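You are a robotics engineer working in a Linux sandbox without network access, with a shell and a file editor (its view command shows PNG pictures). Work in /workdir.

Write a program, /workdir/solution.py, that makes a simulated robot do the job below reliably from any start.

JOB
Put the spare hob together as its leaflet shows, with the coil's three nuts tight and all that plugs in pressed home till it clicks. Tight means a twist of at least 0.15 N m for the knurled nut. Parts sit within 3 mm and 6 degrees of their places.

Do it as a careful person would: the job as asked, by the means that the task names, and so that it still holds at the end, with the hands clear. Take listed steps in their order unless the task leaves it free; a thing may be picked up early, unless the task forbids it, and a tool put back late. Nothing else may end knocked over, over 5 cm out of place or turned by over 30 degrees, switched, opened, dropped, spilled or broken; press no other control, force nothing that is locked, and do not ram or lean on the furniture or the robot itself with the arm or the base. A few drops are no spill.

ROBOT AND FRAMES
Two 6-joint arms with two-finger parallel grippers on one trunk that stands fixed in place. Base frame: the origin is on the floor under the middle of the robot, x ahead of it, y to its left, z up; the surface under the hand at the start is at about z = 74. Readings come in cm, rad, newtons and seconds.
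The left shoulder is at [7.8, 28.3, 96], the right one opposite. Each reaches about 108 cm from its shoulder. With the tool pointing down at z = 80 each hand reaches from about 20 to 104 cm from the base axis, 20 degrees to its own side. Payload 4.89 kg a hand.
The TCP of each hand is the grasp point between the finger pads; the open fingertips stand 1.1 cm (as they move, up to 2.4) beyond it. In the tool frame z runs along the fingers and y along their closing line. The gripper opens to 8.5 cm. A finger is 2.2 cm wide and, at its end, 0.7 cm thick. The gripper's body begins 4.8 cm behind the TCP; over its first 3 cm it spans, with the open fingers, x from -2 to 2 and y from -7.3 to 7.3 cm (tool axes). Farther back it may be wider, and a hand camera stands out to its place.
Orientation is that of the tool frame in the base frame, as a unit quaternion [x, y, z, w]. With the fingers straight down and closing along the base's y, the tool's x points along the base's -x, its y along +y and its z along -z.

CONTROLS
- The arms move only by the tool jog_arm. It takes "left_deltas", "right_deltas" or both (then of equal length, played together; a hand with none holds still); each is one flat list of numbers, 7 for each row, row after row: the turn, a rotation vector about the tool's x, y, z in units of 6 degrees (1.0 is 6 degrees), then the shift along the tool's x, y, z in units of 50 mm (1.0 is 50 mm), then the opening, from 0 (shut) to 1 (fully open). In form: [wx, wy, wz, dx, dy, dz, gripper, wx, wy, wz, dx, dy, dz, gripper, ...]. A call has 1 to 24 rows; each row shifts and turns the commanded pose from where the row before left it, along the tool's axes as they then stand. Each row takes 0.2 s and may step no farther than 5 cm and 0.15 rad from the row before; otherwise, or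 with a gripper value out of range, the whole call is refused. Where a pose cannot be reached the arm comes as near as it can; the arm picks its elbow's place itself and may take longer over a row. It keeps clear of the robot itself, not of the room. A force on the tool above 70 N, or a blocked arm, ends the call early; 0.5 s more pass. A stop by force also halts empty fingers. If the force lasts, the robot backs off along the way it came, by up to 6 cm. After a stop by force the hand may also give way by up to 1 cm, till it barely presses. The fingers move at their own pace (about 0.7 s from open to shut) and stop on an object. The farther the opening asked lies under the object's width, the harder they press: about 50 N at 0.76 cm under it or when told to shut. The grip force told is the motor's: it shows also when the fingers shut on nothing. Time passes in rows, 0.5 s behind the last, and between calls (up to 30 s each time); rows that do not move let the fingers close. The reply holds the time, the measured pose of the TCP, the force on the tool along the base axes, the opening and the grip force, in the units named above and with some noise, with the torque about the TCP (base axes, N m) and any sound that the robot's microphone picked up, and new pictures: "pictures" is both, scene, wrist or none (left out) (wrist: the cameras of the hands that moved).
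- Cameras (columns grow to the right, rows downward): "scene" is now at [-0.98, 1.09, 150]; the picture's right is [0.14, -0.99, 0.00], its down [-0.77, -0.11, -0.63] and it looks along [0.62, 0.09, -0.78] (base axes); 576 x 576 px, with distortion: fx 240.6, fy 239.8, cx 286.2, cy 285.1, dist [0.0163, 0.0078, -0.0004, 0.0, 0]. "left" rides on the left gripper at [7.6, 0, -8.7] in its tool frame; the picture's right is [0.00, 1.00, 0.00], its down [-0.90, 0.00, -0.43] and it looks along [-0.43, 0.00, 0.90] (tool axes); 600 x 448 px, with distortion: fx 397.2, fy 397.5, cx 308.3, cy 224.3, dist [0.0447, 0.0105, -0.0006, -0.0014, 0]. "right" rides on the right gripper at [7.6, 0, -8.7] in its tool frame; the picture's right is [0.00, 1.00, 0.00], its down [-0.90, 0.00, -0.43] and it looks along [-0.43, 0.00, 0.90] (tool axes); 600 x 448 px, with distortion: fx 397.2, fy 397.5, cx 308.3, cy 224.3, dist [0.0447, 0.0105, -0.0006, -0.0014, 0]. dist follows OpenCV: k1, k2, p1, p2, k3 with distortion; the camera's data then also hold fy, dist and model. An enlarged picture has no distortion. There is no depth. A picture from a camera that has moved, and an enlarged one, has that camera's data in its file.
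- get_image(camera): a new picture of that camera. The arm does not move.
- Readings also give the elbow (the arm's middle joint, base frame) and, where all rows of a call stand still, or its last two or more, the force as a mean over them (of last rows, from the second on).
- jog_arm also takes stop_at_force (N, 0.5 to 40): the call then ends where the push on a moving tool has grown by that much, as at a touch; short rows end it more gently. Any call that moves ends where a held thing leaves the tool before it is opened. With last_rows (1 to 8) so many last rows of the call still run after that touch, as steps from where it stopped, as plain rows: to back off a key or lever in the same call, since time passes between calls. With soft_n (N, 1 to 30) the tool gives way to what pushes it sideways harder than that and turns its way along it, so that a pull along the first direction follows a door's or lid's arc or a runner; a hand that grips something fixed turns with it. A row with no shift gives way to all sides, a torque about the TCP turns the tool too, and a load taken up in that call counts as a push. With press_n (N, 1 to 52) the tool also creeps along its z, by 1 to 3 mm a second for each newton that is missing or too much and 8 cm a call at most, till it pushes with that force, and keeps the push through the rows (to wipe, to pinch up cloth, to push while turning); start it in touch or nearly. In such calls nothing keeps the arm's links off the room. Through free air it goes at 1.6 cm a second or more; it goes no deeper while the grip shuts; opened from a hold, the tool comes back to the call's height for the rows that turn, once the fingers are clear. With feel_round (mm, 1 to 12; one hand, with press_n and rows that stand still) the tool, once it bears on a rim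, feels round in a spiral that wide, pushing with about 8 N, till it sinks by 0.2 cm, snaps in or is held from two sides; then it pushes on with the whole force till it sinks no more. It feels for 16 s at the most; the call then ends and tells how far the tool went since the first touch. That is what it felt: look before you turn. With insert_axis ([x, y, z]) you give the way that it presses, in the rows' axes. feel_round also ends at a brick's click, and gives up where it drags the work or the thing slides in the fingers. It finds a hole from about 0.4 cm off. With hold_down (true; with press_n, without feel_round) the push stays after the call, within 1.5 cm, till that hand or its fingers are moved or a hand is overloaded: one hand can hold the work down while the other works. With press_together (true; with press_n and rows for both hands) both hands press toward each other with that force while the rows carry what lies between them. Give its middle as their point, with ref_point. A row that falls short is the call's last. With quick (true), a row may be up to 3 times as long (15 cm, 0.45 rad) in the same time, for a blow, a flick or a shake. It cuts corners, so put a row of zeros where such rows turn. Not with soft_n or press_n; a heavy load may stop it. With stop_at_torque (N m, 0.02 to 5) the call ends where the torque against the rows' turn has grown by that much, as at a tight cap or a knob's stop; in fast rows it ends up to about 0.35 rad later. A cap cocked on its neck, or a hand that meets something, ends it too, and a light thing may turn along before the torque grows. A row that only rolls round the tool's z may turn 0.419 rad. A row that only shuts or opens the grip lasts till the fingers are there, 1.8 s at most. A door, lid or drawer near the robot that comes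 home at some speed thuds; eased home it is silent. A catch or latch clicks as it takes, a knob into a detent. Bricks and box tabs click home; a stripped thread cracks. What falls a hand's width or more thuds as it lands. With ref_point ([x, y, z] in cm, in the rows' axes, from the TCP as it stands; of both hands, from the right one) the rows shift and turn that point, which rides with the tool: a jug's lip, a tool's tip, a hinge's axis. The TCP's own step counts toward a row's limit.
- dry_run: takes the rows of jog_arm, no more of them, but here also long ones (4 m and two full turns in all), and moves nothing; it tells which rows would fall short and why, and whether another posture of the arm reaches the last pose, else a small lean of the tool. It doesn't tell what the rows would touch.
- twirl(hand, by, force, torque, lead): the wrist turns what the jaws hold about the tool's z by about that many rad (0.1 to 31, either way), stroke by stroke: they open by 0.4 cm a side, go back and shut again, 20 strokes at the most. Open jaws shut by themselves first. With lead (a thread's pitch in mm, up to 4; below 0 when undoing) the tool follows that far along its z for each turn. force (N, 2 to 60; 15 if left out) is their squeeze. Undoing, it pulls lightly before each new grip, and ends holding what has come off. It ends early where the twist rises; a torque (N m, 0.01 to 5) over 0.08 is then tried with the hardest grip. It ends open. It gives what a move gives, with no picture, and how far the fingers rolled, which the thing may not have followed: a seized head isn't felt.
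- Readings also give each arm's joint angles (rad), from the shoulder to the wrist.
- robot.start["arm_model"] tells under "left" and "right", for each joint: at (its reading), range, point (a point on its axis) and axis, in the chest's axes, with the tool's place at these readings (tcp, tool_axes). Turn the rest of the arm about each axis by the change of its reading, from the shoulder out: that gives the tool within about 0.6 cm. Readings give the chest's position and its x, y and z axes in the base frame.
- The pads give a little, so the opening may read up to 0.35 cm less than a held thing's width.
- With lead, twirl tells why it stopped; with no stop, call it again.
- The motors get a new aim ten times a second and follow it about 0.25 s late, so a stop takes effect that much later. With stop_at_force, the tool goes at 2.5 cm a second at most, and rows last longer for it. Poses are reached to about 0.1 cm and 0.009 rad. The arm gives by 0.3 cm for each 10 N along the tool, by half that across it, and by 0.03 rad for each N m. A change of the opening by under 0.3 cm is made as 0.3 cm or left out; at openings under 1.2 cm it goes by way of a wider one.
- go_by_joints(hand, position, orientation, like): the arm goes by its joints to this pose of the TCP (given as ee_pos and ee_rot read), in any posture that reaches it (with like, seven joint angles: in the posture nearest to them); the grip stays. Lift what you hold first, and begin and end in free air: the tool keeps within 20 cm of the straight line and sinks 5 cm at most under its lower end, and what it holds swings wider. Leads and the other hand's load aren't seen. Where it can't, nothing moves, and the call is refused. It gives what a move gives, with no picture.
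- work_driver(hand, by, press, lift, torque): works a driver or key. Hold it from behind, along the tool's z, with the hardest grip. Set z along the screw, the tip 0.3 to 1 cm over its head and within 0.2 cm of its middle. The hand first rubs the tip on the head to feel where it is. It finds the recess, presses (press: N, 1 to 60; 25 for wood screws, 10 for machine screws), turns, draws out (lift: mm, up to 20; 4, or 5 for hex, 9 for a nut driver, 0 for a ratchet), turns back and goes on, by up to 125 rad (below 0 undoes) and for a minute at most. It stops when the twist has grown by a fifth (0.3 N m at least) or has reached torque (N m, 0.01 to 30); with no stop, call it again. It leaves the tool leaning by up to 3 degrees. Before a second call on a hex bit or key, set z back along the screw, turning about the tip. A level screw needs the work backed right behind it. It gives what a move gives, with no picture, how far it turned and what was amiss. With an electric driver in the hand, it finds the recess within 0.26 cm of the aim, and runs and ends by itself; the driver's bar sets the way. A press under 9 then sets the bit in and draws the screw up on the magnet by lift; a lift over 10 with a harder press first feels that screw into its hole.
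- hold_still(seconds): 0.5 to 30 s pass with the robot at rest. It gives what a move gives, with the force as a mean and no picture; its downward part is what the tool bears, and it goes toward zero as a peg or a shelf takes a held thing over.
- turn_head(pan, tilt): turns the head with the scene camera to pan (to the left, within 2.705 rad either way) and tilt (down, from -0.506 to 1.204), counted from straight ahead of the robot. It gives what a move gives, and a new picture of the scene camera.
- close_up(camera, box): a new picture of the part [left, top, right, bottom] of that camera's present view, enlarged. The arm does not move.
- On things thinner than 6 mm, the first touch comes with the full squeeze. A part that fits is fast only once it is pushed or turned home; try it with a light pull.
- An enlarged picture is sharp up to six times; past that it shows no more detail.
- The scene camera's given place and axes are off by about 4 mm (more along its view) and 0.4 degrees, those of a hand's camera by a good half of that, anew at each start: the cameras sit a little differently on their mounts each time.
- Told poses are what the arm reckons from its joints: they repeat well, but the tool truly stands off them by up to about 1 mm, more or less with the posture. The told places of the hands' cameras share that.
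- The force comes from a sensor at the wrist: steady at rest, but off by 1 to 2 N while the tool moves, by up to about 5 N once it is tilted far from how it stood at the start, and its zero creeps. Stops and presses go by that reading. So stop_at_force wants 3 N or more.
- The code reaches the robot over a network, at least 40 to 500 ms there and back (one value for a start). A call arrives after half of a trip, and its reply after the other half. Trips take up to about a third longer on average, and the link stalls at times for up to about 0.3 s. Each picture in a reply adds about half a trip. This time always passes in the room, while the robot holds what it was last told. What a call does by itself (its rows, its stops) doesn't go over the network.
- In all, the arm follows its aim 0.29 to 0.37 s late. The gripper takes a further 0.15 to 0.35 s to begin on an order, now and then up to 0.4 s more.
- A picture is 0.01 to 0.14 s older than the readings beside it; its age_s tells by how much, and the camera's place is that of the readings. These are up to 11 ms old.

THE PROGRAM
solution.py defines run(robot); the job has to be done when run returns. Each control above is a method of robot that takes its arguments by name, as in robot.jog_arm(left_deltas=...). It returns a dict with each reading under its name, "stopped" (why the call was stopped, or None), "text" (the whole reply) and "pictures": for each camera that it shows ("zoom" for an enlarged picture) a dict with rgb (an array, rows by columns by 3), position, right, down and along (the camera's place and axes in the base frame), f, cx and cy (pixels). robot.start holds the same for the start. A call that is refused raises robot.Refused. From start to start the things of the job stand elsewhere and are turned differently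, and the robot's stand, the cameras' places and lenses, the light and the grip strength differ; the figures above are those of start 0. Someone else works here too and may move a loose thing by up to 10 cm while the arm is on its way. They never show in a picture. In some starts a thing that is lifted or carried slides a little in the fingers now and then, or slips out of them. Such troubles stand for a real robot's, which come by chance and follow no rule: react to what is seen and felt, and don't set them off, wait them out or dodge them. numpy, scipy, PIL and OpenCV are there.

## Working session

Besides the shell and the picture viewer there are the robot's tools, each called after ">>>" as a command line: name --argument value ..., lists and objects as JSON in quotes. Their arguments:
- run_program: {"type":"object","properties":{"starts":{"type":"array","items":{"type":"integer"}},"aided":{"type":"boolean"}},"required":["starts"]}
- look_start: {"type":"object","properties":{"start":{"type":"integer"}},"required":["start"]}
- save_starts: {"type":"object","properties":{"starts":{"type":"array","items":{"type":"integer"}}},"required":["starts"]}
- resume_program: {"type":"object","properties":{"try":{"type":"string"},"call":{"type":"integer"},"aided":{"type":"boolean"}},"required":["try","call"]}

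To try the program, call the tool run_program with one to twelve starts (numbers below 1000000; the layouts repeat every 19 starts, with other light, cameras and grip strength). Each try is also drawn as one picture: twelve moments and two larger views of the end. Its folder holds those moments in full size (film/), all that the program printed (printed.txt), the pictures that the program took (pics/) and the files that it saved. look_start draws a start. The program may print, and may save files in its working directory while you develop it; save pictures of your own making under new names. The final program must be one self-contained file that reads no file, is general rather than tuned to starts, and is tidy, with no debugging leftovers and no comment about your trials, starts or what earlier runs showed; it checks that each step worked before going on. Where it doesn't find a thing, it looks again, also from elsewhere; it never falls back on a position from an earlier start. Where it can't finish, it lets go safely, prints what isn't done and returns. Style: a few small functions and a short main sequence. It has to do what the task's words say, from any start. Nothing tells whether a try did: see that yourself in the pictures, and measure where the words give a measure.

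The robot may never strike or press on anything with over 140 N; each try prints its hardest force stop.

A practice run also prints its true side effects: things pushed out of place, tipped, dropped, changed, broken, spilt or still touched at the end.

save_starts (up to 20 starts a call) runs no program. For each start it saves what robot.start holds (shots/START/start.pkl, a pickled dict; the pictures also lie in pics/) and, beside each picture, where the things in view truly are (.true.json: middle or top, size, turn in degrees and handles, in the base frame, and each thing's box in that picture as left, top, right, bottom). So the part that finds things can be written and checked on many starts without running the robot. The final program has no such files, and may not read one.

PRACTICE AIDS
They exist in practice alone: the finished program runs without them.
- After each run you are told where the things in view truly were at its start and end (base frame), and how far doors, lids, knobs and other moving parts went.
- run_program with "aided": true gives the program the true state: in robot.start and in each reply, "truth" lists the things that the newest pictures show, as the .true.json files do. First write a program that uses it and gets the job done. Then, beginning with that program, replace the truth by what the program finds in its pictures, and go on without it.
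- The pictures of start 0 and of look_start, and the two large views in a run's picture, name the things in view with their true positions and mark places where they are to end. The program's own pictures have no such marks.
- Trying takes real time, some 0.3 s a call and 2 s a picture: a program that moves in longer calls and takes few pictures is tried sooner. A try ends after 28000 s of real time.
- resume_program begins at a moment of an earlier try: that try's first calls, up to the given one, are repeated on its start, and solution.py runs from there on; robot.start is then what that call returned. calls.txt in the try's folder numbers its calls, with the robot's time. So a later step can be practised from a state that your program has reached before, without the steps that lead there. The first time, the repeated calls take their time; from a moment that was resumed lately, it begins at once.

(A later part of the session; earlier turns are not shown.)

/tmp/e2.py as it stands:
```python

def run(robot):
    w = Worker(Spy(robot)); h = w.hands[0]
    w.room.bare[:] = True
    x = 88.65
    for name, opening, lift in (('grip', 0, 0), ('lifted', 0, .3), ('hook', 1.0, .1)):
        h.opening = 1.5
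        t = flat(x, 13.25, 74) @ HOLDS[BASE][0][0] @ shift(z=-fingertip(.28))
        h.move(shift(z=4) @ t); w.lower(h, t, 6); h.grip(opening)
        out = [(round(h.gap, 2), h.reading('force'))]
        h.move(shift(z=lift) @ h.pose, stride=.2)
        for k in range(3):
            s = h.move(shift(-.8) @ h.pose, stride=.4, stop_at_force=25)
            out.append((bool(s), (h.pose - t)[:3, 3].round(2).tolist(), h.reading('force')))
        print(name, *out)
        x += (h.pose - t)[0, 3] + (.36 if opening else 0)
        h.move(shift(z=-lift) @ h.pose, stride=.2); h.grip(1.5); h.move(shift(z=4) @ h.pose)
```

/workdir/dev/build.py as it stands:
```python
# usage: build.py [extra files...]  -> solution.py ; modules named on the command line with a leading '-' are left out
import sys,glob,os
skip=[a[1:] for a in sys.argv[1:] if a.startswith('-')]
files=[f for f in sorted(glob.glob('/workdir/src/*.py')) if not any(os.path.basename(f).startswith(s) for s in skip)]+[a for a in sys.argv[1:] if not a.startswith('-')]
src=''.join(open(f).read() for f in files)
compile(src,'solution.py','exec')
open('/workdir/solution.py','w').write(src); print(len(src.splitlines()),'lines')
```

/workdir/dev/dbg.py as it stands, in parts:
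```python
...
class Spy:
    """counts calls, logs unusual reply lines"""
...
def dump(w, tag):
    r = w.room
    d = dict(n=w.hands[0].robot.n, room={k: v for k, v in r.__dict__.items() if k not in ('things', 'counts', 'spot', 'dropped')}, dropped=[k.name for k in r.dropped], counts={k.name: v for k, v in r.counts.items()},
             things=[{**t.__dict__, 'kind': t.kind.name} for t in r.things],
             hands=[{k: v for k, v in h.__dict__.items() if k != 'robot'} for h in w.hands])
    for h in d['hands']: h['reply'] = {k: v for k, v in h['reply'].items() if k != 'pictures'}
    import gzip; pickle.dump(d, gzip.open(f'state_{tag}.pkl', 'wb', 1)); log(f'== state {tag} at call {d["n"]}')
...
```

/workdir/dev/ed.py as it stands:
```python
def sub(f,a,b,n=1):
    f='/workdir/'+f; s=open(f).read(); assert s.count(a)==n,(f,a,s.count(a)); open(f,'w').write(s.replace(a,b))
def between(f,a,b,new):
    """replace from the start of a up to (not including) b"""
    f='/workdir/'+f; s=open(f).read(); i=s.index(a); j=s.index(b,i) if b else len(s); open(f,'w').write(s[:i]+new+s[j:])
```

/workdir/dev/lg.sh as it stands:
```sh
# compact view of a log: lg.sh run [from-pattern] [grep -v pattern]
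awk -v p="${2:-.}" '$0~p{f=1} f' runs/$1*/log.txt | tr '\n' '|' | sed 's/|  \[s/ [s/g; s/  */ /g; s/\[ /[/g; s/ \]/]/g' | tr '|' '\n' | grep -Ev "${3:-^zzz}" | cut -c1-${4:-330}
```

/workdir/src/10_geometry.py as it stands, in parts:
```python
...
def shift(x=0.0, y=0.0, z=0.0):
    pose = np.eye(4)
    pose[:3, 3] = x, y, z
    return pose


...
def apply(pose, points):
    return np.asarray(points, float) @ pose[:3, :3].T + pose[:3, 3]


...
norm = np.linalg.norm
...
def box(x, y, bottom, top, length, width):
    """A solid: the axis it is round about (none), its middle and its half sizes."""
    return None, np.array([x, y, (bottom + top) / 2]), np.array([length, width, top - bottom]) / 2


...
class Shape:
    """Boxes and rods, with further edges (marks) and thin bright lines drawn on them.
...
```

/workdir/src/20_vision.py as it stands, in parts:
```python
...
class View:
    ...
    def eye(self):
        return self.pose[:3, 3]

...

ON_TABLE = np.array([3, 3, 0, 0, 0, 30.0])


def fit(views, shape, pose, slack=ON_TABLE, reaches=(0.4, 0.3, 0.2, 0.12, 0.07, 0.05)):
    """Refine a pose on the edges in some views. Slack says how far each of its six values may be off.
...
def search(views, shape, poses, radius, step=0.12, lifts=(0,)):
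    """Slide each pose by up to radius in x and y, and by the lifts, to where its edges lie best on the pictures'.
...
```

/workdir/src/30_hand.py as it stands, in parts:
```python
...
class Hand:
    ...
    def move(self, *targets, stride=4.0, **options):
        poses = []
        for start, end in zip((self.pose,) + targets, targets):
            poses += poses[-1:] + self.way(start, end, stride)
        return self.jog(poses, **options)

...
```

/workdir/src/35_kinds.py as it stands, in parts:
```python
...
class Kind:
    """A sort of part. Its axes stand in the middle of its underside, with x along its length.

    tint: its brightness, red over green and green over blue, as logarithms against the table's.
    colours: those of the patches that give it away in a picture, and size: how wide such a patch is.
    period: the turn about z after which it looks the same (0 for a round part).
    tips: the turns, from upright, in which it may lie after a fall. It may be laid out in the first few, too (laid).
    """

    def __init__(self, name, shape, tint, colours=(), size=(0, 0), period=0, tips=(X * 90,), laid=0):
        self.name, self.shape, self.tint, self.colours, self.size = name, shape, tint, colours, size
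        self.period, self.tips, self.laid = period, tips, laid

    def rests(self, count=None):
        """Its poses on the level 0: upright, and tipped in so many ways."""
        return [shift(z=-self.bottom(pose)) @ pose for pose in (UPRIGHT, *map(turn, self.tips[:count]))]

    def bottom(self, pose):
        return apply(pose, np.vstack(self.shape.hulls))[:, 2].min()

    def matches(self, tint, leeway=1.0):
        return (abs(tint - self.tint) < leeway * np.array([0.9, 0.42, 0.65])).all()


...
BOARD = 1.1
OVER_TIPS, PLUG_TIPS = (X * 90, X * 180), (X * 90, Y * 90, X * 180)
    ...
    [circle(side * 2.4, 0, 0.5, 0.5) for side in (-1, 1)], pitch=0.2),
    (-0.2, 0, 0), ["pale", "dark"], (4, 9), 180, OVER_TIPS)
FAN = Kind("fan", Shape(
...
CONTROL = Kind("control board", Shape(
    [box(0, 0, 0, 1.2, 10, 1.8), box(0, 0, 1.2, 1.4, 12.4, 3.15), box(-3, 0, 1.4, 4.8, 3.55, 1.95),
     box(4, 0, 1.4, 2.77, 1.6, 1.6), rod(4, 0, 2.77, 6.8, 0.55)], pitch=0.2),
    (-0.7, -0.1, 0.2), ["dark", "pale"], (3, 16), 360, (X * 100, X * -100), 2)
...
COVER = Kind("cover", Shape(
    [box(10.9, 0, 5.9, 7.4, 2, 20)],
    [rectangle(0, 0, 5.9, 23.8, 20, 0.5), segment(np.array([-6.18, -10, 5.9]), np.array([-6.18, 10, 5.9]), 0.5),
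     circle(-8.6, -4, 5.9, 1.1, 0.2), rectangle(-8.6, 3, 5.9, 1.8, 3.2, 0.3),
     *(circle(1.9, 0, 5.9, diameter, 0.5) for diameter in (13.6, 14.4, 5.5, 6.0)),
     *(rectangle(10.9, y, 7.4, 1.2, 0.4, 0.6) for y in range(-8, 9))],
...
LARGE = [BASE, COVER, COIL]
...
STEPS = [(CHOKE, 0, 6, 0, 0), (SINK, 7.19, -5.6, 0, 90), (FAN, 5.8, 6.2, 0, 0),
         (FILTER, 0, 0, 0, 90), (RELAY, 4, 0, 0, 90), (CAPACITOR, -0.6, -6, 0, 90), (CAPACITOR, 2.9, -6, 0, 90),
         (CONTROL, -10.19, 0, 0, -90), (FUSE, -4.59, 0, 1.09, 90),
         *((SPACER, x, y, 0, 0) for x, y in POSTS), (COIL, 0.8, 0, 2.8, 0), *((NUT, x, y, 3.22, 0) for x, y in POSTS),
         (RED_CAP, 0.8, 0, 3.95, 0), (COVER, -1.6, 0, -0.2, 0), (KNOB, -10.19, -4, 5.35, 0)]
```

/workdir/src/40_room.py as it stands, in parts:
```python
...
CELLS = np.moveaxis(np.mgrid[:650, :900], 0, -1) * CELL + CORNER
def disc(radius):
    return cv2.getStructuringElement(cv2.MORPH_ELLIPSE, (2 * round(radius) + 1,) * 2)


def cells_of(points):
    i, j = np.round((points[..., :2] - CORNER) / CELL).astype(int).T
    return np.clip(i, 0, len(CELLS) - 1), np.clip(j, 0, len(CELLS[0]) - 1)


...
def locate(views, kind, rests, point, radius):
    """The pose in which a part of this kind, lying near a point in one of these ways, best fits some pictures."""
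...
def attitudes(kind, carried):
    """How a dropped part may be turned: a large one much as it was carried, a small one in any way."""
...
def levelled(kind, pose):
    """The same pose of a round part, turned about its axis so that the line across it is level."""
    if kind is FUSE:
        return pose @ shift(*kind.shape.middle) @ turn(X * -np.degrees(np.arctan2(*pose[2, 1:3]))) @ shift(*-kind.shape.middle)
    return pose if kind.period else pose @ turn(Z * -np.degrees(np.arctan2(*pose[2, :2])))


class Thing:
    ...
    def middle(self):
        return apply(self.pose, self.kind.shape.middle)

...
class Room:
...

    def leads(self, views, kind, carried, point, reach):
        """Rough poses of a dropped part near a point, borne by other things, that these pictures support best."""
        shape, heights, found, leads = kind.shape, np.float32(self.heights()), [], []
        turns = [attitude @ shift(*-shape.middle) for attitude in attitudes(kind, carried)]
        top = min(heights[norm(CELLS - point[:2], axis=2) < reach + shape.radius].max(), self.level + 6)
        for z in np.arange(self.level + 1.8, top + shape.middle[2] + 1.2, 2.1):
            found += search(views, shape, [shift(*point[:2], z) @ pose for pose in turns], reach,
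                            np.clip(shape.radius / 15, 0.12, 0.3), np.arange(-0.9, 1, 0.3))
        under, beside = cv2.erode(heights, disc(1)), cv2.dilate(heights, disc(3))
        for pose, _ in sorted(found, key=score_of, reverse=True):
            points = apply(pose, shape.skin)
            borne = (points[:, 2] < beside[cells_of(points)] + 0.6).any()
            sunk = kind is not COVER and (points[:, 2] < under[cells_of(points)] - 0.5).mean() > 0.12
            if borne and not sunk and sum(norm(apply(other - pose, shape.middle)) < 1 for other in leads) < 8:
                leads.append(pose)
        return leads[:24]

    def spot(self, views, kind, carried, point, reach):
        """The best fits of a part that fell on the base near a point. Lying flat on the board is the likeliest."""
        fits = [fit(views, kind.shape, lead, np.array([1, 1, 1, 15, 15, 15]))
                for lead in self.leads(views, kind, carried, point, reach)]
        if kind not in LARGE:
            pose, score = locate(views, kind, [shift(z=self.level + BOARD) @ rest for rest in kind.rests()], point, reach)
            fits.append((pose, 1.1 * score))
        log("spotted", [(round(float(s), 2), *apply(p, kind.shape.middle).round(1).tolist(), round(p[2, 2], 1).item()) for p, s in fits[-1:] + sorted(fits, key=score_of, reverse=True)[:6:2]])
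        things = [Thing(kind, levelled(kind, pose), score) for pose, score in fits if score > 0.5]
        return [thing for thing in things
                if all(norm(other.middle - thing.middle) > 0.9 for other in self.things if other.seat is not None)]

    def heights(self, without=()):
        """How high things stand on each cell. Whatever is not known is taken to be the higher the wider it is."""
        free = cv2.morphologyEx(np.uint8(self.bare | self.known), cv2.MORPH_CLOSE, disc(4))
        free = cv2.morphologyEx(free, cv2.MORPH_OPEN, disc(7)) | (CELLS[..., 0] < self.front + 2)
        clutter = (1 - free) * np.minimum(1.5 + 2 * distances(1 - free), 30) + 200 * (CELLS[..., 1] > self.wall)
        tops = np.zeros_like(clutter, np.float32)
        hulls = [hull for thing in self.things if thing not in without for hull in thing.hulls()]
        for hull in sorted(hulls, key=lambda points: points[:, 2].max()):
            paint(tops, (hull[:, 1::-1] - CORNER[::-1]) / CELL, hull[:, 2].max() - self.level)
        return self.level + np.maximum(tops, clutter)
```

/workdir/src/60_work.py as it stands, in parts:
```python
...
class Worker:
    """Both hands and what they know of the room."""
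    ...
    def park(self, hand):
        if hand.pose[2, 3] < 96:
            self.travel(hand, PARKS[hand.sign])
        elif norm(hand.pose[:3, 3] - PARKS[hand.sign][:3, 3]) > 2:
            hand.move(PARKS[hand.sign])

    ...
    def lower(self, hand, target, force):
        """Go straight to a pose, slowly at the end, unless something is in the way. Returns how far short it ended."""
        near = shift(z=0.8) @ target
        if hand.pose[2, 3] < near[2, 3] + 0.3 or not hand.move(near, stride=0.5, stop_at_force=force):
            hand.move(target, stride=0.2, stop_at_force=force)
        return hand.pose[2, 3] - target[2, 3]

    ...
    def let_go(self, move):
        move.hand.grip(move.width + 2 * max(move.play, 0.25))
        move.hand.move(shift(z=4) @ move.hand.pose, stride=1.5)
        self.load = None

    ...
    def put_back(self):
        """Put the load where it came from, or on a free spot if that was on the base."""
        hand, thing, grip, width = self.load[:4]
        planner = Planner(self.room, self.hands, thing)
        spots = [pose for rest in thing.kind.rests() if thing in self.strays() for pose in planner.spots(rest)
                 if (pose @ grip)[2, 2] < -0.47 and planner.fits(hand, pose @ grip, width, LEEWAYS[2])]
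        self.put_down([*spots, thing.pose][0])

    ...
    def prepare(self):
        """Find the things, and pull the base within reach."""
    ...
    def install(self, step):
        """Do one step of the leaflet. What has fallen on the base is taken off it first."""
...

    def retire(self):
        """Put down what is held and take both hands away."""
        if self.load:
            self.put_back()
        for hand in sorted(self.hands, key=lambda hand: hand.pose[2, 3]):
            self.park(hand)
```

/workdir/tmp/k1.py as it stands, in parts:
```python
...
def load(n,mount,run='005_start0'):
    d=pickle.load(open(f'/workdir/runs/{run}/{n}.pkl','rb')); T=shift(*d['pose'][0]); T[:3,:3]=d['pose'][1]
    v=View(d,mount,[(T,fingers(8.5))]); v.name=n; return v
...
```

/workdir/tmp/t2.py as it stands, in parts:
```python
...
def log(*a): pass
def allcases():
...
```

```bash
cd /workdir && python3 - <<'E'
exec(open('dev/ed.py').read())
sub('src/35_kinds.py','''    tips: the turns, from upright, in which it may lie after a fall. It may be laid out in the first few, too (laid).
    """

    def __init__(self, name, shape, tint, colours=(), size=(0, 0), period=0, tips=(X * 90,), laid=0):
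        self.name, self.shape, self.tint, self.colours, self.size = name, shape, tint, colours, size
        self.period, self.tips, self.laid = period, tips, laid
''','''    tips: the turns, from upright, in which it may lie after a fall. It may be laid out in the first few, too (laid).
    rough: a simpler shape to begin a search with.
    """

    def __init__(self, name, shape, tint, colours=(), size=(0, 0), period=0, tips=(X * 90,), laid=0, rough=None):
        self.name, self.shape, self.tint, self.colours, self.size = name, shape, tint, colours, size
        self.period, self.tips, self.laid, self.rough = period, tips, laid, rough or shape
''')
sub('src/35_kinds.py','''    (-0.2, 0, 0), ["pale", "dark"], (4, 9), 180, OVER_TIPS)''','''    (-0.2, 0, 0), ["pale", "dark"], (4, 9), 180, OVER_TIPS,
    rough=Shape([box(0, 0, 0, 0.5, 6, 2.8), box(0, 0, 0.5, 2.4, 3.5, 2.8)], pitch=0.2))''')
between('src/40_room.py','    def leads(self','    def heights(self','''    def leads(self, views, kind, carried, point, reach):
        """The poses of a dropped part near a point, borne by other things, that these pictures support best."""
        shape, heights, found, leads = kind.rough, np.float32(self.heights()), [], []
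        turns = [attitude @ shift(*-shape.middle) for attitude in attitudes(kind, carried)]
        top = min(heights[norm(CELLS - point[:2], axis=2) < reach + shape.radius].max(), self.level + 6)
        for z in np.arange(self.level + 1.8, top + shape.middle[2] + 1.2, 2.1):
            found += search(views, shape, [shift(*point[:2], z) @ pose for pose in turns], reach,
                            np.clip(shape.radius / 15, 0.12, 0.3), np.arange(-0.9, 1, 0.3))
        under, beside = cv2.erode(heights, disc(1)), cv2.dilate(heights, disc(3))

        def possible(pose):
            points = apply(pose, shape.skin)
            borne = (points[:, 2] < beside[cells_of(points)] + 0.6).any()
            return borne and (kind is COVER or (points[:, 2] < under[cells_of(points)] - 0.5).mean() < 0.12)

        for pose, _ in sorted(found, key=score_of, reverse=True):
            if sum(norm(apply(other - pose, shape.middle)) < 1 for other in leads) < 12 and possible(pose):
                leads.append(pose)
        return filter(possible, (fit(views, shape, lead, ANY_WAY)[0] for lead in leads[:30]))

    def spot(self, views, kind, carried, point, reach):
        """The best fits of a part that fell on the base near a point. Lying flat on the board is the likeliest."""
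        fits = [fit(views, kind.shape, lead, ANY_WAY, (0.12, 0.07, 0.05))
                for lead in self.leads(views, kind, carried, point, reach)]
        if kind not in LARGE:
            pose, score = locate(views, kind, [shift(z=self.level + BOARD) @ rest for rest in kind.rests()], point, reach)
            fits.append((pose, 1.1 * score))
        log("spotted", [(round(float(s), 2), *apply(p, kind.shape.middle).round(1).tolist(), round(p[2, 2], 1).item()) for p, s in fits[-1:] + sorted(fits, key=score_of, reverse=True)[:6:2]])
        things = [Thing(kind, levelled(kind, pose), score) for pose, score in fits if score > 0.5]
        return [thing for thing in things
                if all(norm(other.middle - thing.middle) > 0.9 for other in self.things if other.seat is not None)]

''')
sub('src/20_vision.py' if 'ON_TABLE = ' in open('src/20_vision.py').read() else 'src/10_geometry.py','ON_TABLE = np.array([3, 3, 0, 0, 0, 30.0])\n','ON_TABLE = np.array([3, 3, 0, 0, 0, 30.0])\nANY_WAY = np.array([1, 1, 1, 15, 15, 15.0])\n')
between('src/60_work.py','    def retire(self',None,'''    def retire(self):
        """Put down what is held, where it came from or else where it is, and take both hands away."""
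        with contextlib.suppress(Trouble):
            if self.load:
                self.put_back()
        with contextlib.suppress(Trouble):
            if self.load:
                self.lower(self.load.hand, shift(z=self.room.level - self.load.hand.pose[2, 3]) @ self.load.hand.pose, 4)
                self.let_go(self.load)
        self.load = None
        for hand in sorted(self.hands, key=lambda hand: hand.pose[2, 3]):
            try:
                self.park(hand)
            except Trouble:
                hand.move(shift(z=12) @ hand.pose, stop_at_force=15)
''')
open('src/70_main.py','w').write('''

def run(robot):
    worker, to_do = Worker(robot), list(STEPS)
    try:
        worker.prepare()
        while to_do:
            worker.install(to_do[0])
            to_do.pop(0)
        print("The hob is put together.")
    except (Trouble, robot.Refused) as trouble:
        print(f"Stopped: {trouble}. Not put in: {', '.join(step[0].name for step in to_do)}.")
    worker.retire()
''')
open('dev/e2.py','w').write('''
# natural runs with logs: the real run(), with state dumps
_run, _install, _hunt = run, Worker.install, Worker.hunt
def run(robot):
    global _t0; _t0 = _time.time()
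    _run(Spy(robot))
def _told_install(w, step):
    dump(w, next(i for i, s in enumerate(STEPS) if s is step)); log('real', round(_time.time() - _t0), 'cpu', round(_time.process_time()))
    try: _install(w, step)
    except Exception as e: log('GAVE UP', e); dump(w, 'end'); raise
def _told_hunt(w, kind, pose):
    c = _time.process_time(); _hunt(w, kind, pose)
    log('HUNTED', round(_time.process_time() - c), [(*t.middle.round(1).tolist(), t.pose[2, :3].round(1).tolist(), round(float(t.score), 2)) for t in w.room.things if t.kind is kind and t.seat is None])
Worker.install, Worker.hunt = _told_install, _told_hunt
''')
E
cat > tmp/t4.py <<'E'
exec(open('/workdir/tmp/t2.py').read().split("if __name__")[0])
for k,(name,room,views,kind,tr) in enumerate(allcases()):
    if k%2!=int(sys.argv[1]) or kind is CONTROL: continue
    t0=time.process_time(); T=room.spot(views,kind,np.eye(4),tr+[.7,-.5,0],1+kind.shape.radius/2)
    t=max(T,key=lambda t:t.score,default=None)
    print(k,name,kind.name,tr,t and (round(t.score,2),t.middle.round(1),t.pose[2,:3].round(1)),round(time.process_time()-t0),flush=True)
E
(OMP_NUM_THREADS=1 python3 tmp/t4.py 0 > tmp/o0.txt 2>&1 &  OMP_NUM_THREADS=1 python3 tmp/t4.py 1 > tmp/o1.txt 2>&1; wait); cat tmp/o0.txt tmp/o1.txt | sed 's/np.float64//; s/array//g'
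```

```text
0 022_start36 heat sink [72.8 17.4 76.5] (0.78, ([72.9, 17.5, 76.5]), ([0.4, 0.1, 0.9])) 57
2 021_start32_6 capacitor [72.8  7.8 75.9] (0.91, ([72.8,  7.8, 75.9]), ([0., 1., 0.])) 32
4 021_start32_9 spacer [81.9 15.2 76.5] (0.82, ([82. , 15.1, 76.5]), ([0., 0., 1.])) 6
6 021_start32_13 nut [81.5 13.7 79.2] (0.8, ([81.4, 13.7, 79.3]), ([-0. ,  0.7, -0.7])) 7
8 021_start33_6 capacitor [66.1 11.5 76.2] (0.91, ([66.1, 11.5, 76.2]), ([0., 0., 1.])) 31
10 021_start34_2 fan [88.  23.7 76.5] (0.91, ([88. , 23.6, 76.5]), ([0.3, 0. , 1. ])) 22
12 021_start35_1 heat sink [70.1 13.6 76.6] (0.69, ([70.1, 13.7, 76.6]), ([-0. ,  0.3,  1. ])) 42
14 021_start35_3 filter [67.5 13.4 75.7] (0.69, ([67.5, 13.5, 75.7]), ([0., 1., 0.])) 8
16 021_start36_3 filter [67.6 33.  75.9] (0.97, ([67.7, 33. , 75.9]), ([0., 0., 1.])) 23
18 021_start56_0 choke [85.8 12.1 76.2] (0.86, ([85.6, 12.2, 76.3]), ([0. , 0.3, 1. ])) 5
20 021_start56_11 spacer [72.9 18.6 75.9] (1.0, ([73. , 18.7, 75.9]), ([0., 1., 0.])) 8
1 022_start35 heat sink [71.3 12.8 76.8] (0.74, ([71.3, 12.8, 77. ]), ([0. , 0.9, 0.3])) 39
3 021_start32_9 spacer [81.9 15.2 76.5] (0.97, ([81.9, 15.1, 76.5]), ([0., 0., 1.])) 6
5 021_start32_11 spacer [71.2 13.1 76.5] (1.0, ([71.2, 13.1, 76.5]), ([0., 0., 1.])) 7
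7 021_start33_0 choke [78.7 20.4 75.8] (0.86, ([78.5, 20.4, 75.9]), ([0., 0., 1.])) 6
11 021_start34_3 filter [87.9 17.6 75.9] (1.01, ([88. , 17.6, 75.9]), ([0., 0., 1.])) 22
13 021_start35_3 filter [67.5 13.4 75.7] (0.67, ([67.5, 13.5, 75.7]), ([0., 1., 0.])) 8
15 021_start36_1 heat sink [73.1 19.8 77.1] (0.73, ([73.1, 19.9, 77.1]), ([0.1, 0. , 1. ])) 65
17 021_start36_15 nut [66.1 33.2 75.8] (0.78, ([66.1, 33.3, 76.3]), ([-0. ,  0.4, -0.9])) 10
19 021_start56_3 filter [78.2 17.9 75.9] (0.97, ([78.3, 17.9, 75.9]), ([0., 0., 1.])) 25
```

```bash
cd /workdir
python3 dev/build.py dev/dbg.py dev/e2.py
```

```text
1786 lines
```

>>> run_program --starts '[38,39,40,41,42,43,44,45]'

```text
start 38: the program ran to its end; ended at 1771 s after 710 calls; force stops 0; side effects: none; picture: runs/023_start38/film.png
truly, at the start (base frame, cm): fan middle [67.8, -12.7, 74.7], turned 96.0 degrees; heat sink middle [92.6, -28.7, 75.2], turned -175.0 degrees; copper choke middle [47.6, 14.1, 74.7], turned -77.0 degrees; copper coil middle [82.4, -9.9, 74.9], turned -99.0 degrees; white spacer middle [50.2, -20.1, 75.4], turned -115.0 degrees; white spacer middle [84.5, -32.2, 75.4], turned -63.0 degrees; white spacer middle [82.5, -25.7, 75.4], turned 78.0 degrees; glass-topped cover middle [75.9, 46.7, 77.7], turned 87.0 degrees; black capacitor middle [87.8, 19.0, 74.8], turned 105.0 degrees; black capacitor middle [69.9, -23.6, 74.8], turned 40.0 degrees; blue relay middle [48.4, -26.1, 74.9], turned -9.0 degrees; yellow filter middle [49.8, -30.4, 74.6], turned 62.0 degrees; fuse middle [60.8, 47.8, 75.2], turned -90.0 degrees; control board middle [45.6, 25.2, 75.2], turned 45.0 degrees; knurled nut middle [59.7, -5.0, 74.7], turned -84.0 degrees; knurled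 nut middle [45.5, -8.3, 74.7], turned -143.0 degrees
truly, at the end (base frame, cm): glass-topped cover middle [72.0, 13.2, 78.6], turned -90.0 degrees; black capacitor middle [73.0, 7.2, 76.2], turned 90.0 degrees; fuse middle [68.9, 13.2, 76.5], turned -90.0 degrees; control board middle [63.3, 13.2, 78.6], turned -90.0 degrees; knurled nut middle [69.8, 5.7, 79.0], turned -9.0 degrees; hob knob middle [63.3, 9.2, 81.7], turned 107.0 degrees; red fibre washer middle [60.0, -45.7, 74.4], turned -90.0 degrees; red fibre washer middle [60.0, -40.2, 74.4], turned -90.0 degrees; mill drawer middle [63.2, -53.2, 75.9], turned -90.0 degrees
Trying again: something slipped out of the left hand.
Trying again: something slipped out of the left hand.
The hob is put together.

start 39: the program ran to its end; ended at 1621 s after 715 calls; force stops 0; side effects: none; picture: runs/023_start39/film.png
truly, at the start (base frame, cm): fan middle [87.2, -20.9, 74.7], turned 0.0 degrees; heat sink middle [77.4, -15.5, 75.2], turned 72.0 degrees; copper choke middle [67.3, 15.2, 74.7], turned -35.0 degrees; copper coil middle [99.5, -8.6, 74.9], turned -92.0 degrees; white spacer middle [60.6, -2.5, 75.4], turned -32.0 degrees; white spacer middle [77.0, -6.7, 75.4], turned 137.0 degrees; white spacer middle [81.9, -8.5, 75.4], turned -12.0 degrees; glass-topped cover middle [94.5, 38.3, 77.7], turned 2.0 degrees; black capacitor middle [68.9, -32.3, 74.8], turned -123.0 degrees; black capacitor middle [86.4, -10.2, 74.8], turned 162.0 degrees; blue relay middle [68.1, -22.0, 74.9], turned -160.0 degrees; yellow filter middle [81.1, -25.3, 74.6], turned 168.0 degrees; fuse middle [75.8, 47.8, 75.2], turned -90.0 degrees; control board middle [68.3, 3.7, 75.2],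 turned -88.0 degrees; knurled nut middle [74.7, -25.5, 74.7], turned -105.0 degrees; knurled nut middle [65.6, -14.6, 74.7], turned -96.0 degrees
truly, at the end (base frame, cm): fan middle [86.0, 17.0, 75.8], turned 1.0 degrees; heat sink middle [87.5, 5.3, 76.3], turned -89.0 degrees; copper choke middle [80.2, 16.7, 75.8], turned -35.0 degrees; copper coil middle [82.1, 10.7, 78.7], turned -89.0 degrees; white spacer middle [88.5, 10.9, 76.5], turned -39.0 degrees; white spacer middle [76.3, 18.2, 76.5], turned 145.0 degrees; white spacer middle [76.5, 3.2, 76.5], turned -10.0 degrees; glass-topped cover middle [94.5, 38.3, 77.7], turned 2.0 degrees; black capacitor middle [83.3, 4.8, 76.3], turned -89.0 degrees; black capacitor middle [79.7, 4.7, 76.2], turned -89.0 degrees; fuse middle [75.6, 10.7, 76.5], turned -89.0 degrees; control board middle [70.0, 10.6, 78.6], turned -89.0 degrees; knurled nut middle [76.3, 18.2, 79.4], turned -63.0 degrees; knurled nut middle [76.5, 3.2, 79.0], turned 24.0 degrees; knurled nut middle [88.5, 10.8, 79.0], turned 155.0 degrees; red heat sensor middle [81.1, 10.7, 79.6], turned 103.0 degrees
Trying again: the choke is not where it was.
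Stopped: the hands cannot get the cover to its place. Not put in: cover, knob.

start 40: the program ran to its end; ended at 1596 s after 741 calls; force stops 0; side effects: none; picture: runs/023_start40/film.png
truly, at the start (base frame, cm): fan middle [83.9, -24.9, 74.7], turned -72.0 degrees; heat sink middle [84.5, -32.2, 75.2], turned 161.0 degrees; copper choke middle [56.1, 6.1, 74.7], turned 156.0 degrees; copper coil middle [87.9, -8.0, 74.9], turned -80.0 degrees; white spacer middle [72.5, -0.2, 75.4], turned 146.0 degrees; white spacer middle [59.7, -40.8, 75.4], turned -163.0 degrees; white spacer middle [72.5, -14.0, 75.4], turned -27.0 degrees; glass-topped cover middle [82.4, 43.1, 77.7], turned -109.0 degrees; black capacitor middle [54.8, -12.2, 74.8], turned 48.0 degrees; black capacitor middle [69.3, -8.4, 74.8], turned -21.0 degrees; blue relay middle [94.8, -24.5, 74.9], turned 57.0 degrees; yellow filter middle [64.4, -13.8, 74.6], turned -17.0 degrees; fuse middle [65.8, 47.8, 75.2], turned -90.0 degrees; control board middle [50.7, 20.1, 75.2], turned -81.0 degrees; knurled nut middle [63.9, -21.7, 74.7], turned 165.0 degrees; knurled nut middle [70.8, -19.6, 74.7], turned -176.0 degrees
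truly, at the end (base frame, cm): copper choke middle [78.3, 19.1, 75.8], turned 85.0 degrees; copper coil middle [80.0, 13.1, 78.7], turned -91.0 degrees; white spacer middle [86.6, 13.0, 76.5], turned 145.0 degrees; glass-topped cover middle [76.6, 13.1, 78.6], turned -91.0 degrees; black capacitor middle [77.6, 7.1, 76.2], turned -90.0 degrees; fuse middle [73.7, 13.2, 76.5], turned 89.0 degrees; control board middle [68.1, 13.3, 78.6], turned -91.0 degrees; knurled nut middle [74.4, 5.7, 79.0], turned 39.0 degrees; hob knob middle [68.0, 9.3, 81.7], turned 84.0 degrees
Trying again: the fan is not where it was.
The hob is put together.

start 41: the program ran to its end; ended at 1656 s after 791 calls; force stops 0; side effects: none; picture: runs/023_start41/film.png
truly, at the start (base frame, cm): fan middle [84.8, 6.7, 74.7], turned -75.0 degrees; heat sink middle [61.1, -7.3, 75.2], turned 145.0 degrees; copper choke middle [67.7, -34.8, 74.7], turned -7.0 degrees; copper coil middle [75.8, -12.2, 74.9], turned -96.0 degrees; white spacer middle [57.0, -15.0, 75.4], turned -111.0 degrees; white spacer middle [50.7, 1.2, 75.4], turned 125.0 degrees; white spacer middle [50.7, 17.0, 75.4], turned -53.0 degrees; glass-topped cover middle [73.3, 36.2, 77.7], turned 91.0 degrees; black capacitor middle [89.6, -17.7, 74.8], turned -41.0 degrees; black capacitor middle [55.7, -25.5, 74.8], turned -159.0 degrees; blue relay middle [41.3, -37.4, 74.9], turned -121.0 degrees; yellow filter middle [46.9, -19.7, 74.6], turned 41.0 degrees; control board middle [62.8, 54.7, 75.2], turned 157.0 degrees; knurled nut middle [52.9, -12.5, 74.7], turned 143.0 degrees; knurled nut middle [60.5, -23.8, 74.7], turned -148.0 degrees; knurled nut middle [78.2, -35.6, 74.7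], turned 170.0 degrees
truly, at the end (base frame, cm): fan middle [74.2, 19.5, 75.8], turned -90.0 degrees; heat sink middle [75.7, 7.8, 76.3], turned -90.0 degrees; copper coil middle [70.2, 13.4, 78.7], turned -90.0 degrees; glass-topped cover middle [66.8, 13.3, 78.6], turned -90.0 degrees; control board middle [58.2, 13.3, 78.6], turned -90.0 degrees; hob knob middle [58.2, 9.3, 81.7], turned -70.0 degrees; red fibre washer middle [55.0, -45.7, 74.4], turned -90.0 degrees; red fibre washer middle [55.0, -40.2, 74.4], turned -90.0 degrees; mill drawer middle [58.2, -53.2, 75.9], turned -90.0 degrees; small thumb nut middle [61.0, -45.7, 74.7], turned -90.0 degrees; small thumb nut middle [61.0, -40.2, 74.7], turned -90.0 degrees
Trying again: the hand does not hold the filter.
Trying again: something slipped out of the right hand.
Trying again: the coil is not where it was.
The hob is put together.

start 42: the program ran to its end; ended at 1625 s after 756 calls; force stops 0; side effects: none; picture: runs/023_start42/film.png
truly, at the start (base frame, cm): fan middle [73.0, -9.9, 74.7], turned 122.0 degrees; heat sink middle [80.1, -33.3, 75.2], turned 68.0 degrees; copper choke middle [62.5, -7.3, 74.7], turned 111.0 degrees; copper coil middle [88.5, -7.8, 74.9], turned -95.0 degrees; white spacer middle [59.2, 10.3, 75.4], turned 168.0 degrees; white spacer middle [75.3, -1.4, 75.4], turned 132.0 degrees; white spacer middle [62.4, -26.3, 75.4], turned 34.0 degrees; glass-topped cover middle [78.9, 43.3, 77.7], turned -175.0 degrees; black capacitor middle [84.0, -21.3, 74.8], turned 158.0 degrees; black capacitor middle [67.2, -20.2, 74.8], turned -18.0 degrees; blue relay middle [66.2, -12.6, 74.9], turned -95.0 degrees; yellow filter middle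 [48.1, -24.9, 74.6], turned -92.0 degrees; fuse middle [65.8, 47.8, 75.2], turned -90.0 degrees; control board middle [47.9, 34.7, 75.2], turned 164.0 degrees; knurled nut middle [54.2, 17.5, 74.7], turned 46.0 degrees; knurled nut middle [54.1, -13.7, 74.7], turned -108.0 degrees
truly, at the end (base frame, cm): fan middle [84.4, 19.5, 75.8], turned 90.0 degrees; copper coil middle [80.4, 13.3, 78.7], turned -90.0 degrees; white spacer middle [74.8, 5.8, 76.5], turned 166.0 degrees; white spacer middle [86.9, 13.3, 76.5], turned 136.0 degrees; glass-topped cover middle [77.0, 13.4, 78.6], turned -90.0 degrees; fuse middle [74.0, 13.3, 76.5], turned 90.0 degrees; control board middle [68.4, 13.3, 78.6], turned -90.0 degrees; knurled nut middle [74.8, 20.8, 79.0], turned 25.0 degrees; hob knob middle [68.4, 9.3, 81.7], turned 81.0 degrees
Trying again: the coil does not sit right.
The hob is put together.

start 43: the program ran to its end; ended at 926 s after 536 calls; force stops 0; side effects: none; picture: runs/023_start43/film.png
truly, at the start (base frame, cm): fan middle [91.2, -29.5, 74.7], turned 104.0 degrees; heat sink middle [40.9, -26.5, 75.2], turned 94.0 degrees; copper choke middle [62.8, -19.3, 74.7], turned 110.0 degrees; copper coil middle [78.3, -8.6, 74.9], turned -93.0 degrees; white spacer middle [70.5, -27.4, 75.4], turned -69.0 degrees; white spacer middle [43.3, -12.3, 75.4], turned 62.0 degrees; white spacer middle [50.1, 6.4, 75.4], turned 91.0 degrees; glass-topped cover middle [72.9, 44.6, 77.7], turned -91.0 degrees; black capacitor middle [65.2, -3.8, 74.8], turned 13.0 degrees; black capacitor middle [69.0, -34.4, 74.8], turned -75.0 degrees; blue relay middle [51.9, 2.2, 74.9], turned -36.0 degrees; yellow filter middle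 [59.9, -12.1, 74.6], turned 141.0 degrees; fuse middle [55.8, 47.8, 75.2], turned -90.0 degrees; control board middle [41.1, 17.5, 75.2], turned -57.0 degrees; knurled nut middle [66.4, 28.2, 74.7], turned 16.0 degrees; knurled nut middle [82.1, 23.3, 74.7], turned -105.0 degrees
truly, at the end (base frame, cm): fan middle [74.3, 19.6, 75.8], turned 90.0 degrees; heat sink middle [75.7, 7.8, 76.3], turned 90.0 degrees; copper choke middle [68.5, 19.4, 75.8], turned 34.0 degrees; copper coil middle [78.3, -8.6, 74.9], turned -93.0 degrees; white spacer middle [70.5, -27.4, 75.4], turned -69.0 degrees; white spacer middle [43.3, -12.3, 75.4], turned 62.0 degrees; white spacer middle [50.1, 6.4, 75.4], turned 91.0 degrees; glass-topped cover middle [72.9, 44.6, 77.7], turned -91.0 degrees; black capacitor middle [71.5, 7.4, 76.2], turned -90.0 degrees; black capacitor middle [68.0, 7.4, 76.2], turned -90.0 degrees; blue relay middle [72.6, 13.4, 76.0], turned -90.0 degrees; yellow filter middle [68.5, 13.4, 76.0], turned 90.0 degrees; fuse middle [63.9, 13.6, 76.8], turned 90.0 degrees; control board middle [58.3, 13.4, 78.6], turned -90.0 degrees; knurled nut middle [66.4, 28.2, 74.7], turned 16.0 degrees; knurled nut middle [82.1, 23.3, 74.7], turned -105.0 degrees
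Trying again: the fuse does not sit right.
Stopped: the hands cannot get the fuse to its place. Not put in: fuse, spacer, spacer, spacer, coil, nut, nut, nut, red cap, cover, knob.

start 44: the program ran to its end; ended at 1770 s after 869 calls; force stops 0; side effects: none; picture: runs/023_start44/film.png
truly, at the start (base frame, cm): fan middle [73.7, -19.7, 74.7], turned -148.0 degrees; heat sink middle [65.6, -28.8, 75.2], turned -7.0 degrees; copper choke middle [53.5, 18.2, 74.7], turned -96.0 degrees; copper coil middle [88.5, -12.2, 74.9], turned -91.0 degrees; white spacer middle [76.4, -10.0, 75.4], turned 12.0 degrees; white spacer middle [46.4, -32.8, 75.4], turned 82.0 degrees; white spacer middle [65.8, 0.2, 75.4], turned 130.0 degrees; glass-topped cover middle [82.6, 43.6, 77.7], turned -106.0 degrees; black capacitor middle [55.4, -11.1, 74.8], turned 142.0 degrees; black capacitor middle [53.5, -0.7, 74.8], turned -10.0 degrees; blue relay middle [59.3, -2.9, 74.9], turned -38.0 degrees; yellow filter middle [73.7, -35.1, 74.6], turned -112.0 degrees; fuse middle [65.8, 47.8, 75.2], turned -90.0 degrees; control board middle [59.6, 43.5, 75.2], turned 60.0 degrees; knurled nut middle [57.5, 9.9, 74.7], turned -118.0 degrees; knurled nut middle [84.6, -23.9, 74.7], turned -171.0 degrees
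truly, at the end (base frame, cm): glass-topped cover middle [76.7, 13.5, 78.6], turned -90.0 degrees; fuse middle [73.7, 13.4, 76.5], turned 90.0 degrees; control board middle [68.1, 13.4, 78.6], turned -89.0 degrees; knurled nut middle [86.6, 13.5, 79.0], turned 2.0 degrees; hob knob middle [68.1, 9.4, 81.7], turned 135.0 degrees
Trying again: something slipped out of the left hand.
The hob is put together.

start 45: the program ran to its end; ended at 758 s after 510 calls; force stops 1, the hardest at 70 N; side effects: none; picture: runs/023_start45/film.png
truly, at the start (base frame, cm): fan middle [65.4, -5.9, 74.7], turned -148.0 degrees; heat sink middle [53.4, -15.6, 75.2], turned 71.0 degrees; copper choke middle [60.7, -25.1, 74.7], turned -59.0 degrees; copper coil middle [89.9, -7.2, 74.9], turned -89.0 degrees; white spacer middle [77.8, -22.2, 75.4], turned 151.0 degrees; white spacer middle [55.3, -4.3, 75.4], turned 50.0 degrees; white spacer middle [94.9, -23.2, 75.4], turned 33.0 degrees; glass-topped cover middle [83.0, 39.5, 77.7], turned -90.0 degrees; black capacitor middle [68.5, -26.9, 74.8], turned -39.0 degrees; black capacitor middle [88.9, -31.1, 74.8], turned -3.0 degrees; blue relay middle [57.9, 19.9, 74.9], turned 157.0 degrees; yellow filter middle [87.7, -24.1, 74.6], turned 143.0 degrees; fuse middle [65.8, 47.8, 75.2], turned -90.0 degrees; control board middle [76.0, 54.7, 75.2], turned 164.0 degrees; knurled nut middle [68.1, 27.0, 74.7], turned 102.0 degrees; knurled nut middle [78.5, -16.7, 74.7], turned 50.0 degrees
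truly, at the end (base frame, cm): fan middle [84.4, 19.5, 75.8], turned -180.0 degrees; heat sink middle [85.8, 7.8, 76.3], turned -90.0 degrees; copper choke middle [78.5, 19.3, 75.8], turned -76.0 degrees; copper coil middle [89.9, -7.2, 74.9], turned -89.0 degrees; white spacer middle [77.8, -22.2, 75.4], turned 151.0 degrees; white spacer middle [55.3, -4.3, 75.4], turned 50.0 degrees; white spacer middle [94.9, -23.2, 75.4], turned 33.0 degrees; glass-topped cover middle [57.8, 34.1, 77.7], turned 150.0 degrees; black capacitor middle [78.0, 7.4, 76.2], turned -89.0 degrees; black capacitor middle [81.5, 7.4, 76.2], turned 90.0 degrees; blue relay middle [82.6, 13.4, 76.1], turned 90.0 degrees; yellow filter middle [78.5, 13.4, 76.0], turned 91.0 degrees; fuse middle [65.8, 47.8, 75.2], turned -90.0 degrees; control board middle [76.0, 55.9, 75.2], turned -168.0 degrees; knurled nut middle [68.1, 27.0, 74.7], turned 102.0 degrees; knurled nut middle [78.5, -16.7, 74.7], turned 50.0 degrees
Trying again: something slipped out of the left hand.
Trying again: something slipped out of the left hand.
Stopped: the hands cannot get the control board to its place. Not put in: control board, fuse, spacer, spacer, spacer, coil, nut, nut, nut, red cap, cover, knob.
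```

```bash
cd /workdir; bash dev/lg.sh 023_start39 "state 13" '^zzz' 260 | head -70; grep -h "^room" runs/023_start39/log.txt | cut -c1-900
```

```text
== state 13 at call 596
real 1267 cpu 129
MOVE left nut 2 0.60 [62.09 -27.1 74.92] [88.56 10.8]
sight nut 0.89 [0.18 -0.08] 0.60 [s089]
grip 0.01 2.13 2.14 42.80
gripped 0.86 [-0.01 0.] 0.00 [s090]
held 0.88 0.10 [0.01 -0. 0.05] [0. -1.9 0.] [s091]
base 0.71 [0.02 0.04 -0.14] [0.16 0.15 0.06] [s092]
aim [-0.04 -0.05] [0.11 -0. -0.29]
lowered -0.05 [0.0, -0.2, 0.7] True
depth [0.01 0.05 -0.05] [0.15, -0.09, 0.01]
 #613 twirl fingers rolled: 16.005 / strokes: 7
twirl 0.32 [0.0, -0.3, 0.7] 3.18
 #615 twirl fingers rolled: 16.005 / strokes: 7
twirl 0.05 [0.5, 0.0, 0.1] 3.18
 #617 twirl fingers rolled: 3.543 / strokes: 4 / stopped: the twist at the wrist rose to the torque asked for
twirl 0.03 [0.4, 0.1, 0.0] 3.15
seated True 0.03
== state 14 at call 619
real 1594 cpu 131
MOVE left nut 1 0.60 [74.55 -25.49 74.92] [58. 8.]
sight nut 0.86 [0.23 -0.1] -2.64 [s093]
grip -0.01 2.06 2.14 37.30
gripped 0.87 [-0.02 -0.] 0.00 [s094]
put 0.41 [1.2, -0.8, -0.5]
MOVE left nut 2 0.60 [58. 8. 74.92] [76.29 18.14]
sight nut 0.89 [0.02 0.08] 2.48 [s095]
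grip 0.00 2.06 2.14 37.50
gripped 0.87 [-0.03 0.02] 0.00 [s096]
held 0.88 0.09 [-0.01 -0.01 -0.07] [-0. -1.14 0.] [s097]
base 0.73 [0.02 0.02 -0.05] [0.15 0.36 0.12] [s098]
aim [-0.05 0.02] [0.11 0.23 0.31]
lowered -0.02 [-0.4, 0.3, -0.3] True
depth [-0.02 0.05 -0.02] [-0.02, -0.1, -0.01]
 #653 twirl fingers rolled: 11.24 / strokes: 6 / stopped: the twist at the wrist rose to the torque asked for
twirl 0.46 [0.1, 0.8, 0.9] 3.15
seated True 0.46
== state 15 at call 655
real 1747 cpu 132
MOVE left nut 2 0.60 [65.44 -14.51 74.92] [76.59 3.14]
sight nut 0.89 [0.19 -0.09] -0.09 [s099]
grip -0.07 2.13 2.14 43.70
gripped 0.84 [-0.06 0.05] 0.00 [s100]
held 0.82 0.04 [0.01 -0. -0.03] [0. -0.4 -0.] [s101]
base 0.69 [-0.05 0.01 -0.01] [0.01 0.5 0.08] [s102]
aim [0.04 0.01] [0. -0.34 0.15]
lowered -0.05 [-0.8, 0.0, 1.2] False
depth [-0.07 0. -0.05] [-0.04, -0.16, 0.03]
 #674 twirl fingers rolled: 16.005 / strokes: 7
twirl 0.28 [-0.1, 0.6, -0.2] 3.15
 #676 twirl fingers rolled: 16.005 / strokes: 7
twirl 0.13 [0.6, 0.3, 0.9] 3.15
 #678 twirl fingers rolled: 3.264 / strokes: 4 / stopped: the twist at the wrist rose to the torque asked for
twirl 0.12 [0.1, 0.9, 0.6] 3.15
seated True 0.12
== state 16 at call 680
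real 2125 cpu 134
MOVE right red cap 1 0.60 [85.94 -28.62 74.56] [58. 8.]
sight red cap 0.95 [0.26 -0.02] -3.73 [s103]
holes red cap 1.12 0.00 [-7.95 -0.56 16.35]
grip -0.01 1.68 1.68 42.10
gripped 0.83 [0.02 0.02] 0.00 [s104]
put 0.43 [-0.3, -0.2, 2.0]
MOVE left red cap 2 0.60 [58. 8. 74.56] [81.05 10.73]
sight red cap 0.96 [-0.02 0.01] 11.27 [s105]
holes red cap 1.12 -0.00 [-7.22 1.61 15.81]
grip -0.06 1.68 1.68 43.00
gripped 0.85 [-0. 0.07] 0.00 [s106]
held 0.93 0.05 [-0.03 -0. 0.04] [0. -0.53 0.] [s107]
base 0.65 [-0.02 0.06 -0.04] [-0.04 0.53 -0.68] [s108]
room [('nut', 62.0, -27.0, 0.85), ('relay', 68.0, -22.0, 0.85), ('red cap', 86.0, -29.0, 0.92), ('filter', 81.0, -25.0, 0.82), ('nut', 75.0, -25.0, 0.85), ('nut', 65.0, -15.0, 0.83), ('fan', 87.0, -21.0, 0.84), ('capacitor', 69.0, -32.0, 0.8), ('spacer', 82.0, -9.0, 0.89), ('capacitor', 86.0, -10.0, 0.89), ('heat sink', 77.0, -15.0, 0.86), ('base', 87.0, 13.0, 0.86), ('coil', 99.0, -9.0, 0.78), ('knob', 96.0, -30.0, 0.77), ('control board', 68.0, 4.0, 0.89), ('spacer', 77.0, -7.0, 0.94), ('choke', 67.0, 15.0, 0.85), ('spacer', 61.0, -2.0, 0.96), ('fuse in its cradle', 76.0, 48.0, 0.81)]
```

```bash
cd /workdir && bash dev/lg.sh 023_start43 "state 8" '^zzz' 260 | head -60
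```

```text
== state 8 at call 429
real 977 cpu 123
MOVE left fuse in its cradle 2 0.35 [55.79 47.92 74.76] [63.9 13.55]
sight fuse in its cradle 0.89 [-0.1 0.12] -0.16 [s053]
grip 0.04 0.65 0.64 44.90
gripped 0.72 [-0.02 -0.03] 0.00 [s054]
held 0.59 0.12 [0.11 -0. 0.05] [0. -0.25 -0.] [s055]
base 0.74 [0.09 -0.13 0.02] [-0.19 0.29 -0.11] [s056]
aim [-0.03 0.01] [0.26 -0.41 0.02]
lowered 0.43 [0.8, 1.9, 1.6] True
pushed 12 79.20 False
pushed 24 79.01 False
pushed 38 79.00 False
pushed 50 78.58 False
depth [-0.03 -0.02 -0.24] [-0.27, 0.02, 0.05]
felt [-0.04 -0.04 -0.23]
lowered -0.17 [-0.4, 0.8, -1.1] False
pushed 12 78.64 False
pushed 24 78.63 False
pushed 38 78.60 False
pushed 50 78.60 False
depth [-0.01 0.04 -0.22] [-0.26, 0.18, -0.02]
seated False -0.22
base 0.76 [0.06 -0.01 -0.01] [-0.07 0.16 0.11] [s057]
review 0.79 [-0.01 -0.06] -0.34 [s058]
base 0.82 [-0.16 0.11 -0.02] [-0.02 0.17 0.02] [s059]
tips 0.36
pushed 12 79.60 False
pushed 24 79.59 False
pushed 38 79.59 False
pushed 50 79.60 False
TROUBLE the fuse does not sit right [63.77 13.55 84.1] [s060] [s061] [s062]
novel []
HUNTED 26 [(108.5, -13.4, 74.3, [0.0, 0.0, 1.0], 0.73)]
GAVE UP the hands cannot get the fuse to its place
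== state end at call 535
```

```bash
cd /workdir && bash dev/lg.sh 023_start45 "state 7" '^zzz' 260 | head -70
```

```text
== state 7 at call 416
real 954 cpu 119
MOVE left cover 1 0.60 [83.03 39.44 80.65] [58. 34.]
sight cover 0.90 [0.02 0.13] -0.21 [s050]
grip 0.04 2.00 2.00 43.60
gripped 0.82 [0.03 0.] 0.00 [s051]
put 0.98 [0.0, 0.2, -2.6]
MOVE left control board 1 0.35 [76.17 54.77 75.2] [57.35 -20.]
sight control board 0.84 [0.04 0.06] 0.01 [s052]
grip 0.07 3.60 3.55 37.90
gripped 0.61 [0.22 -0.01] 0.00 [s053]
 #504 jog_arm stopped in row 6 (left hand): the held thing left the tool; the commanded pose is now the measured one
TROUBLE something slipped out of the left hand [76.72 49.14 83.69]
HUNTED 3 [(76.1, 56.0, 75.2, [0.0, 1.0, -0.2], 0.83)]
GAVE UP the hands cannot get the control board to its place
== state end at call 509
```

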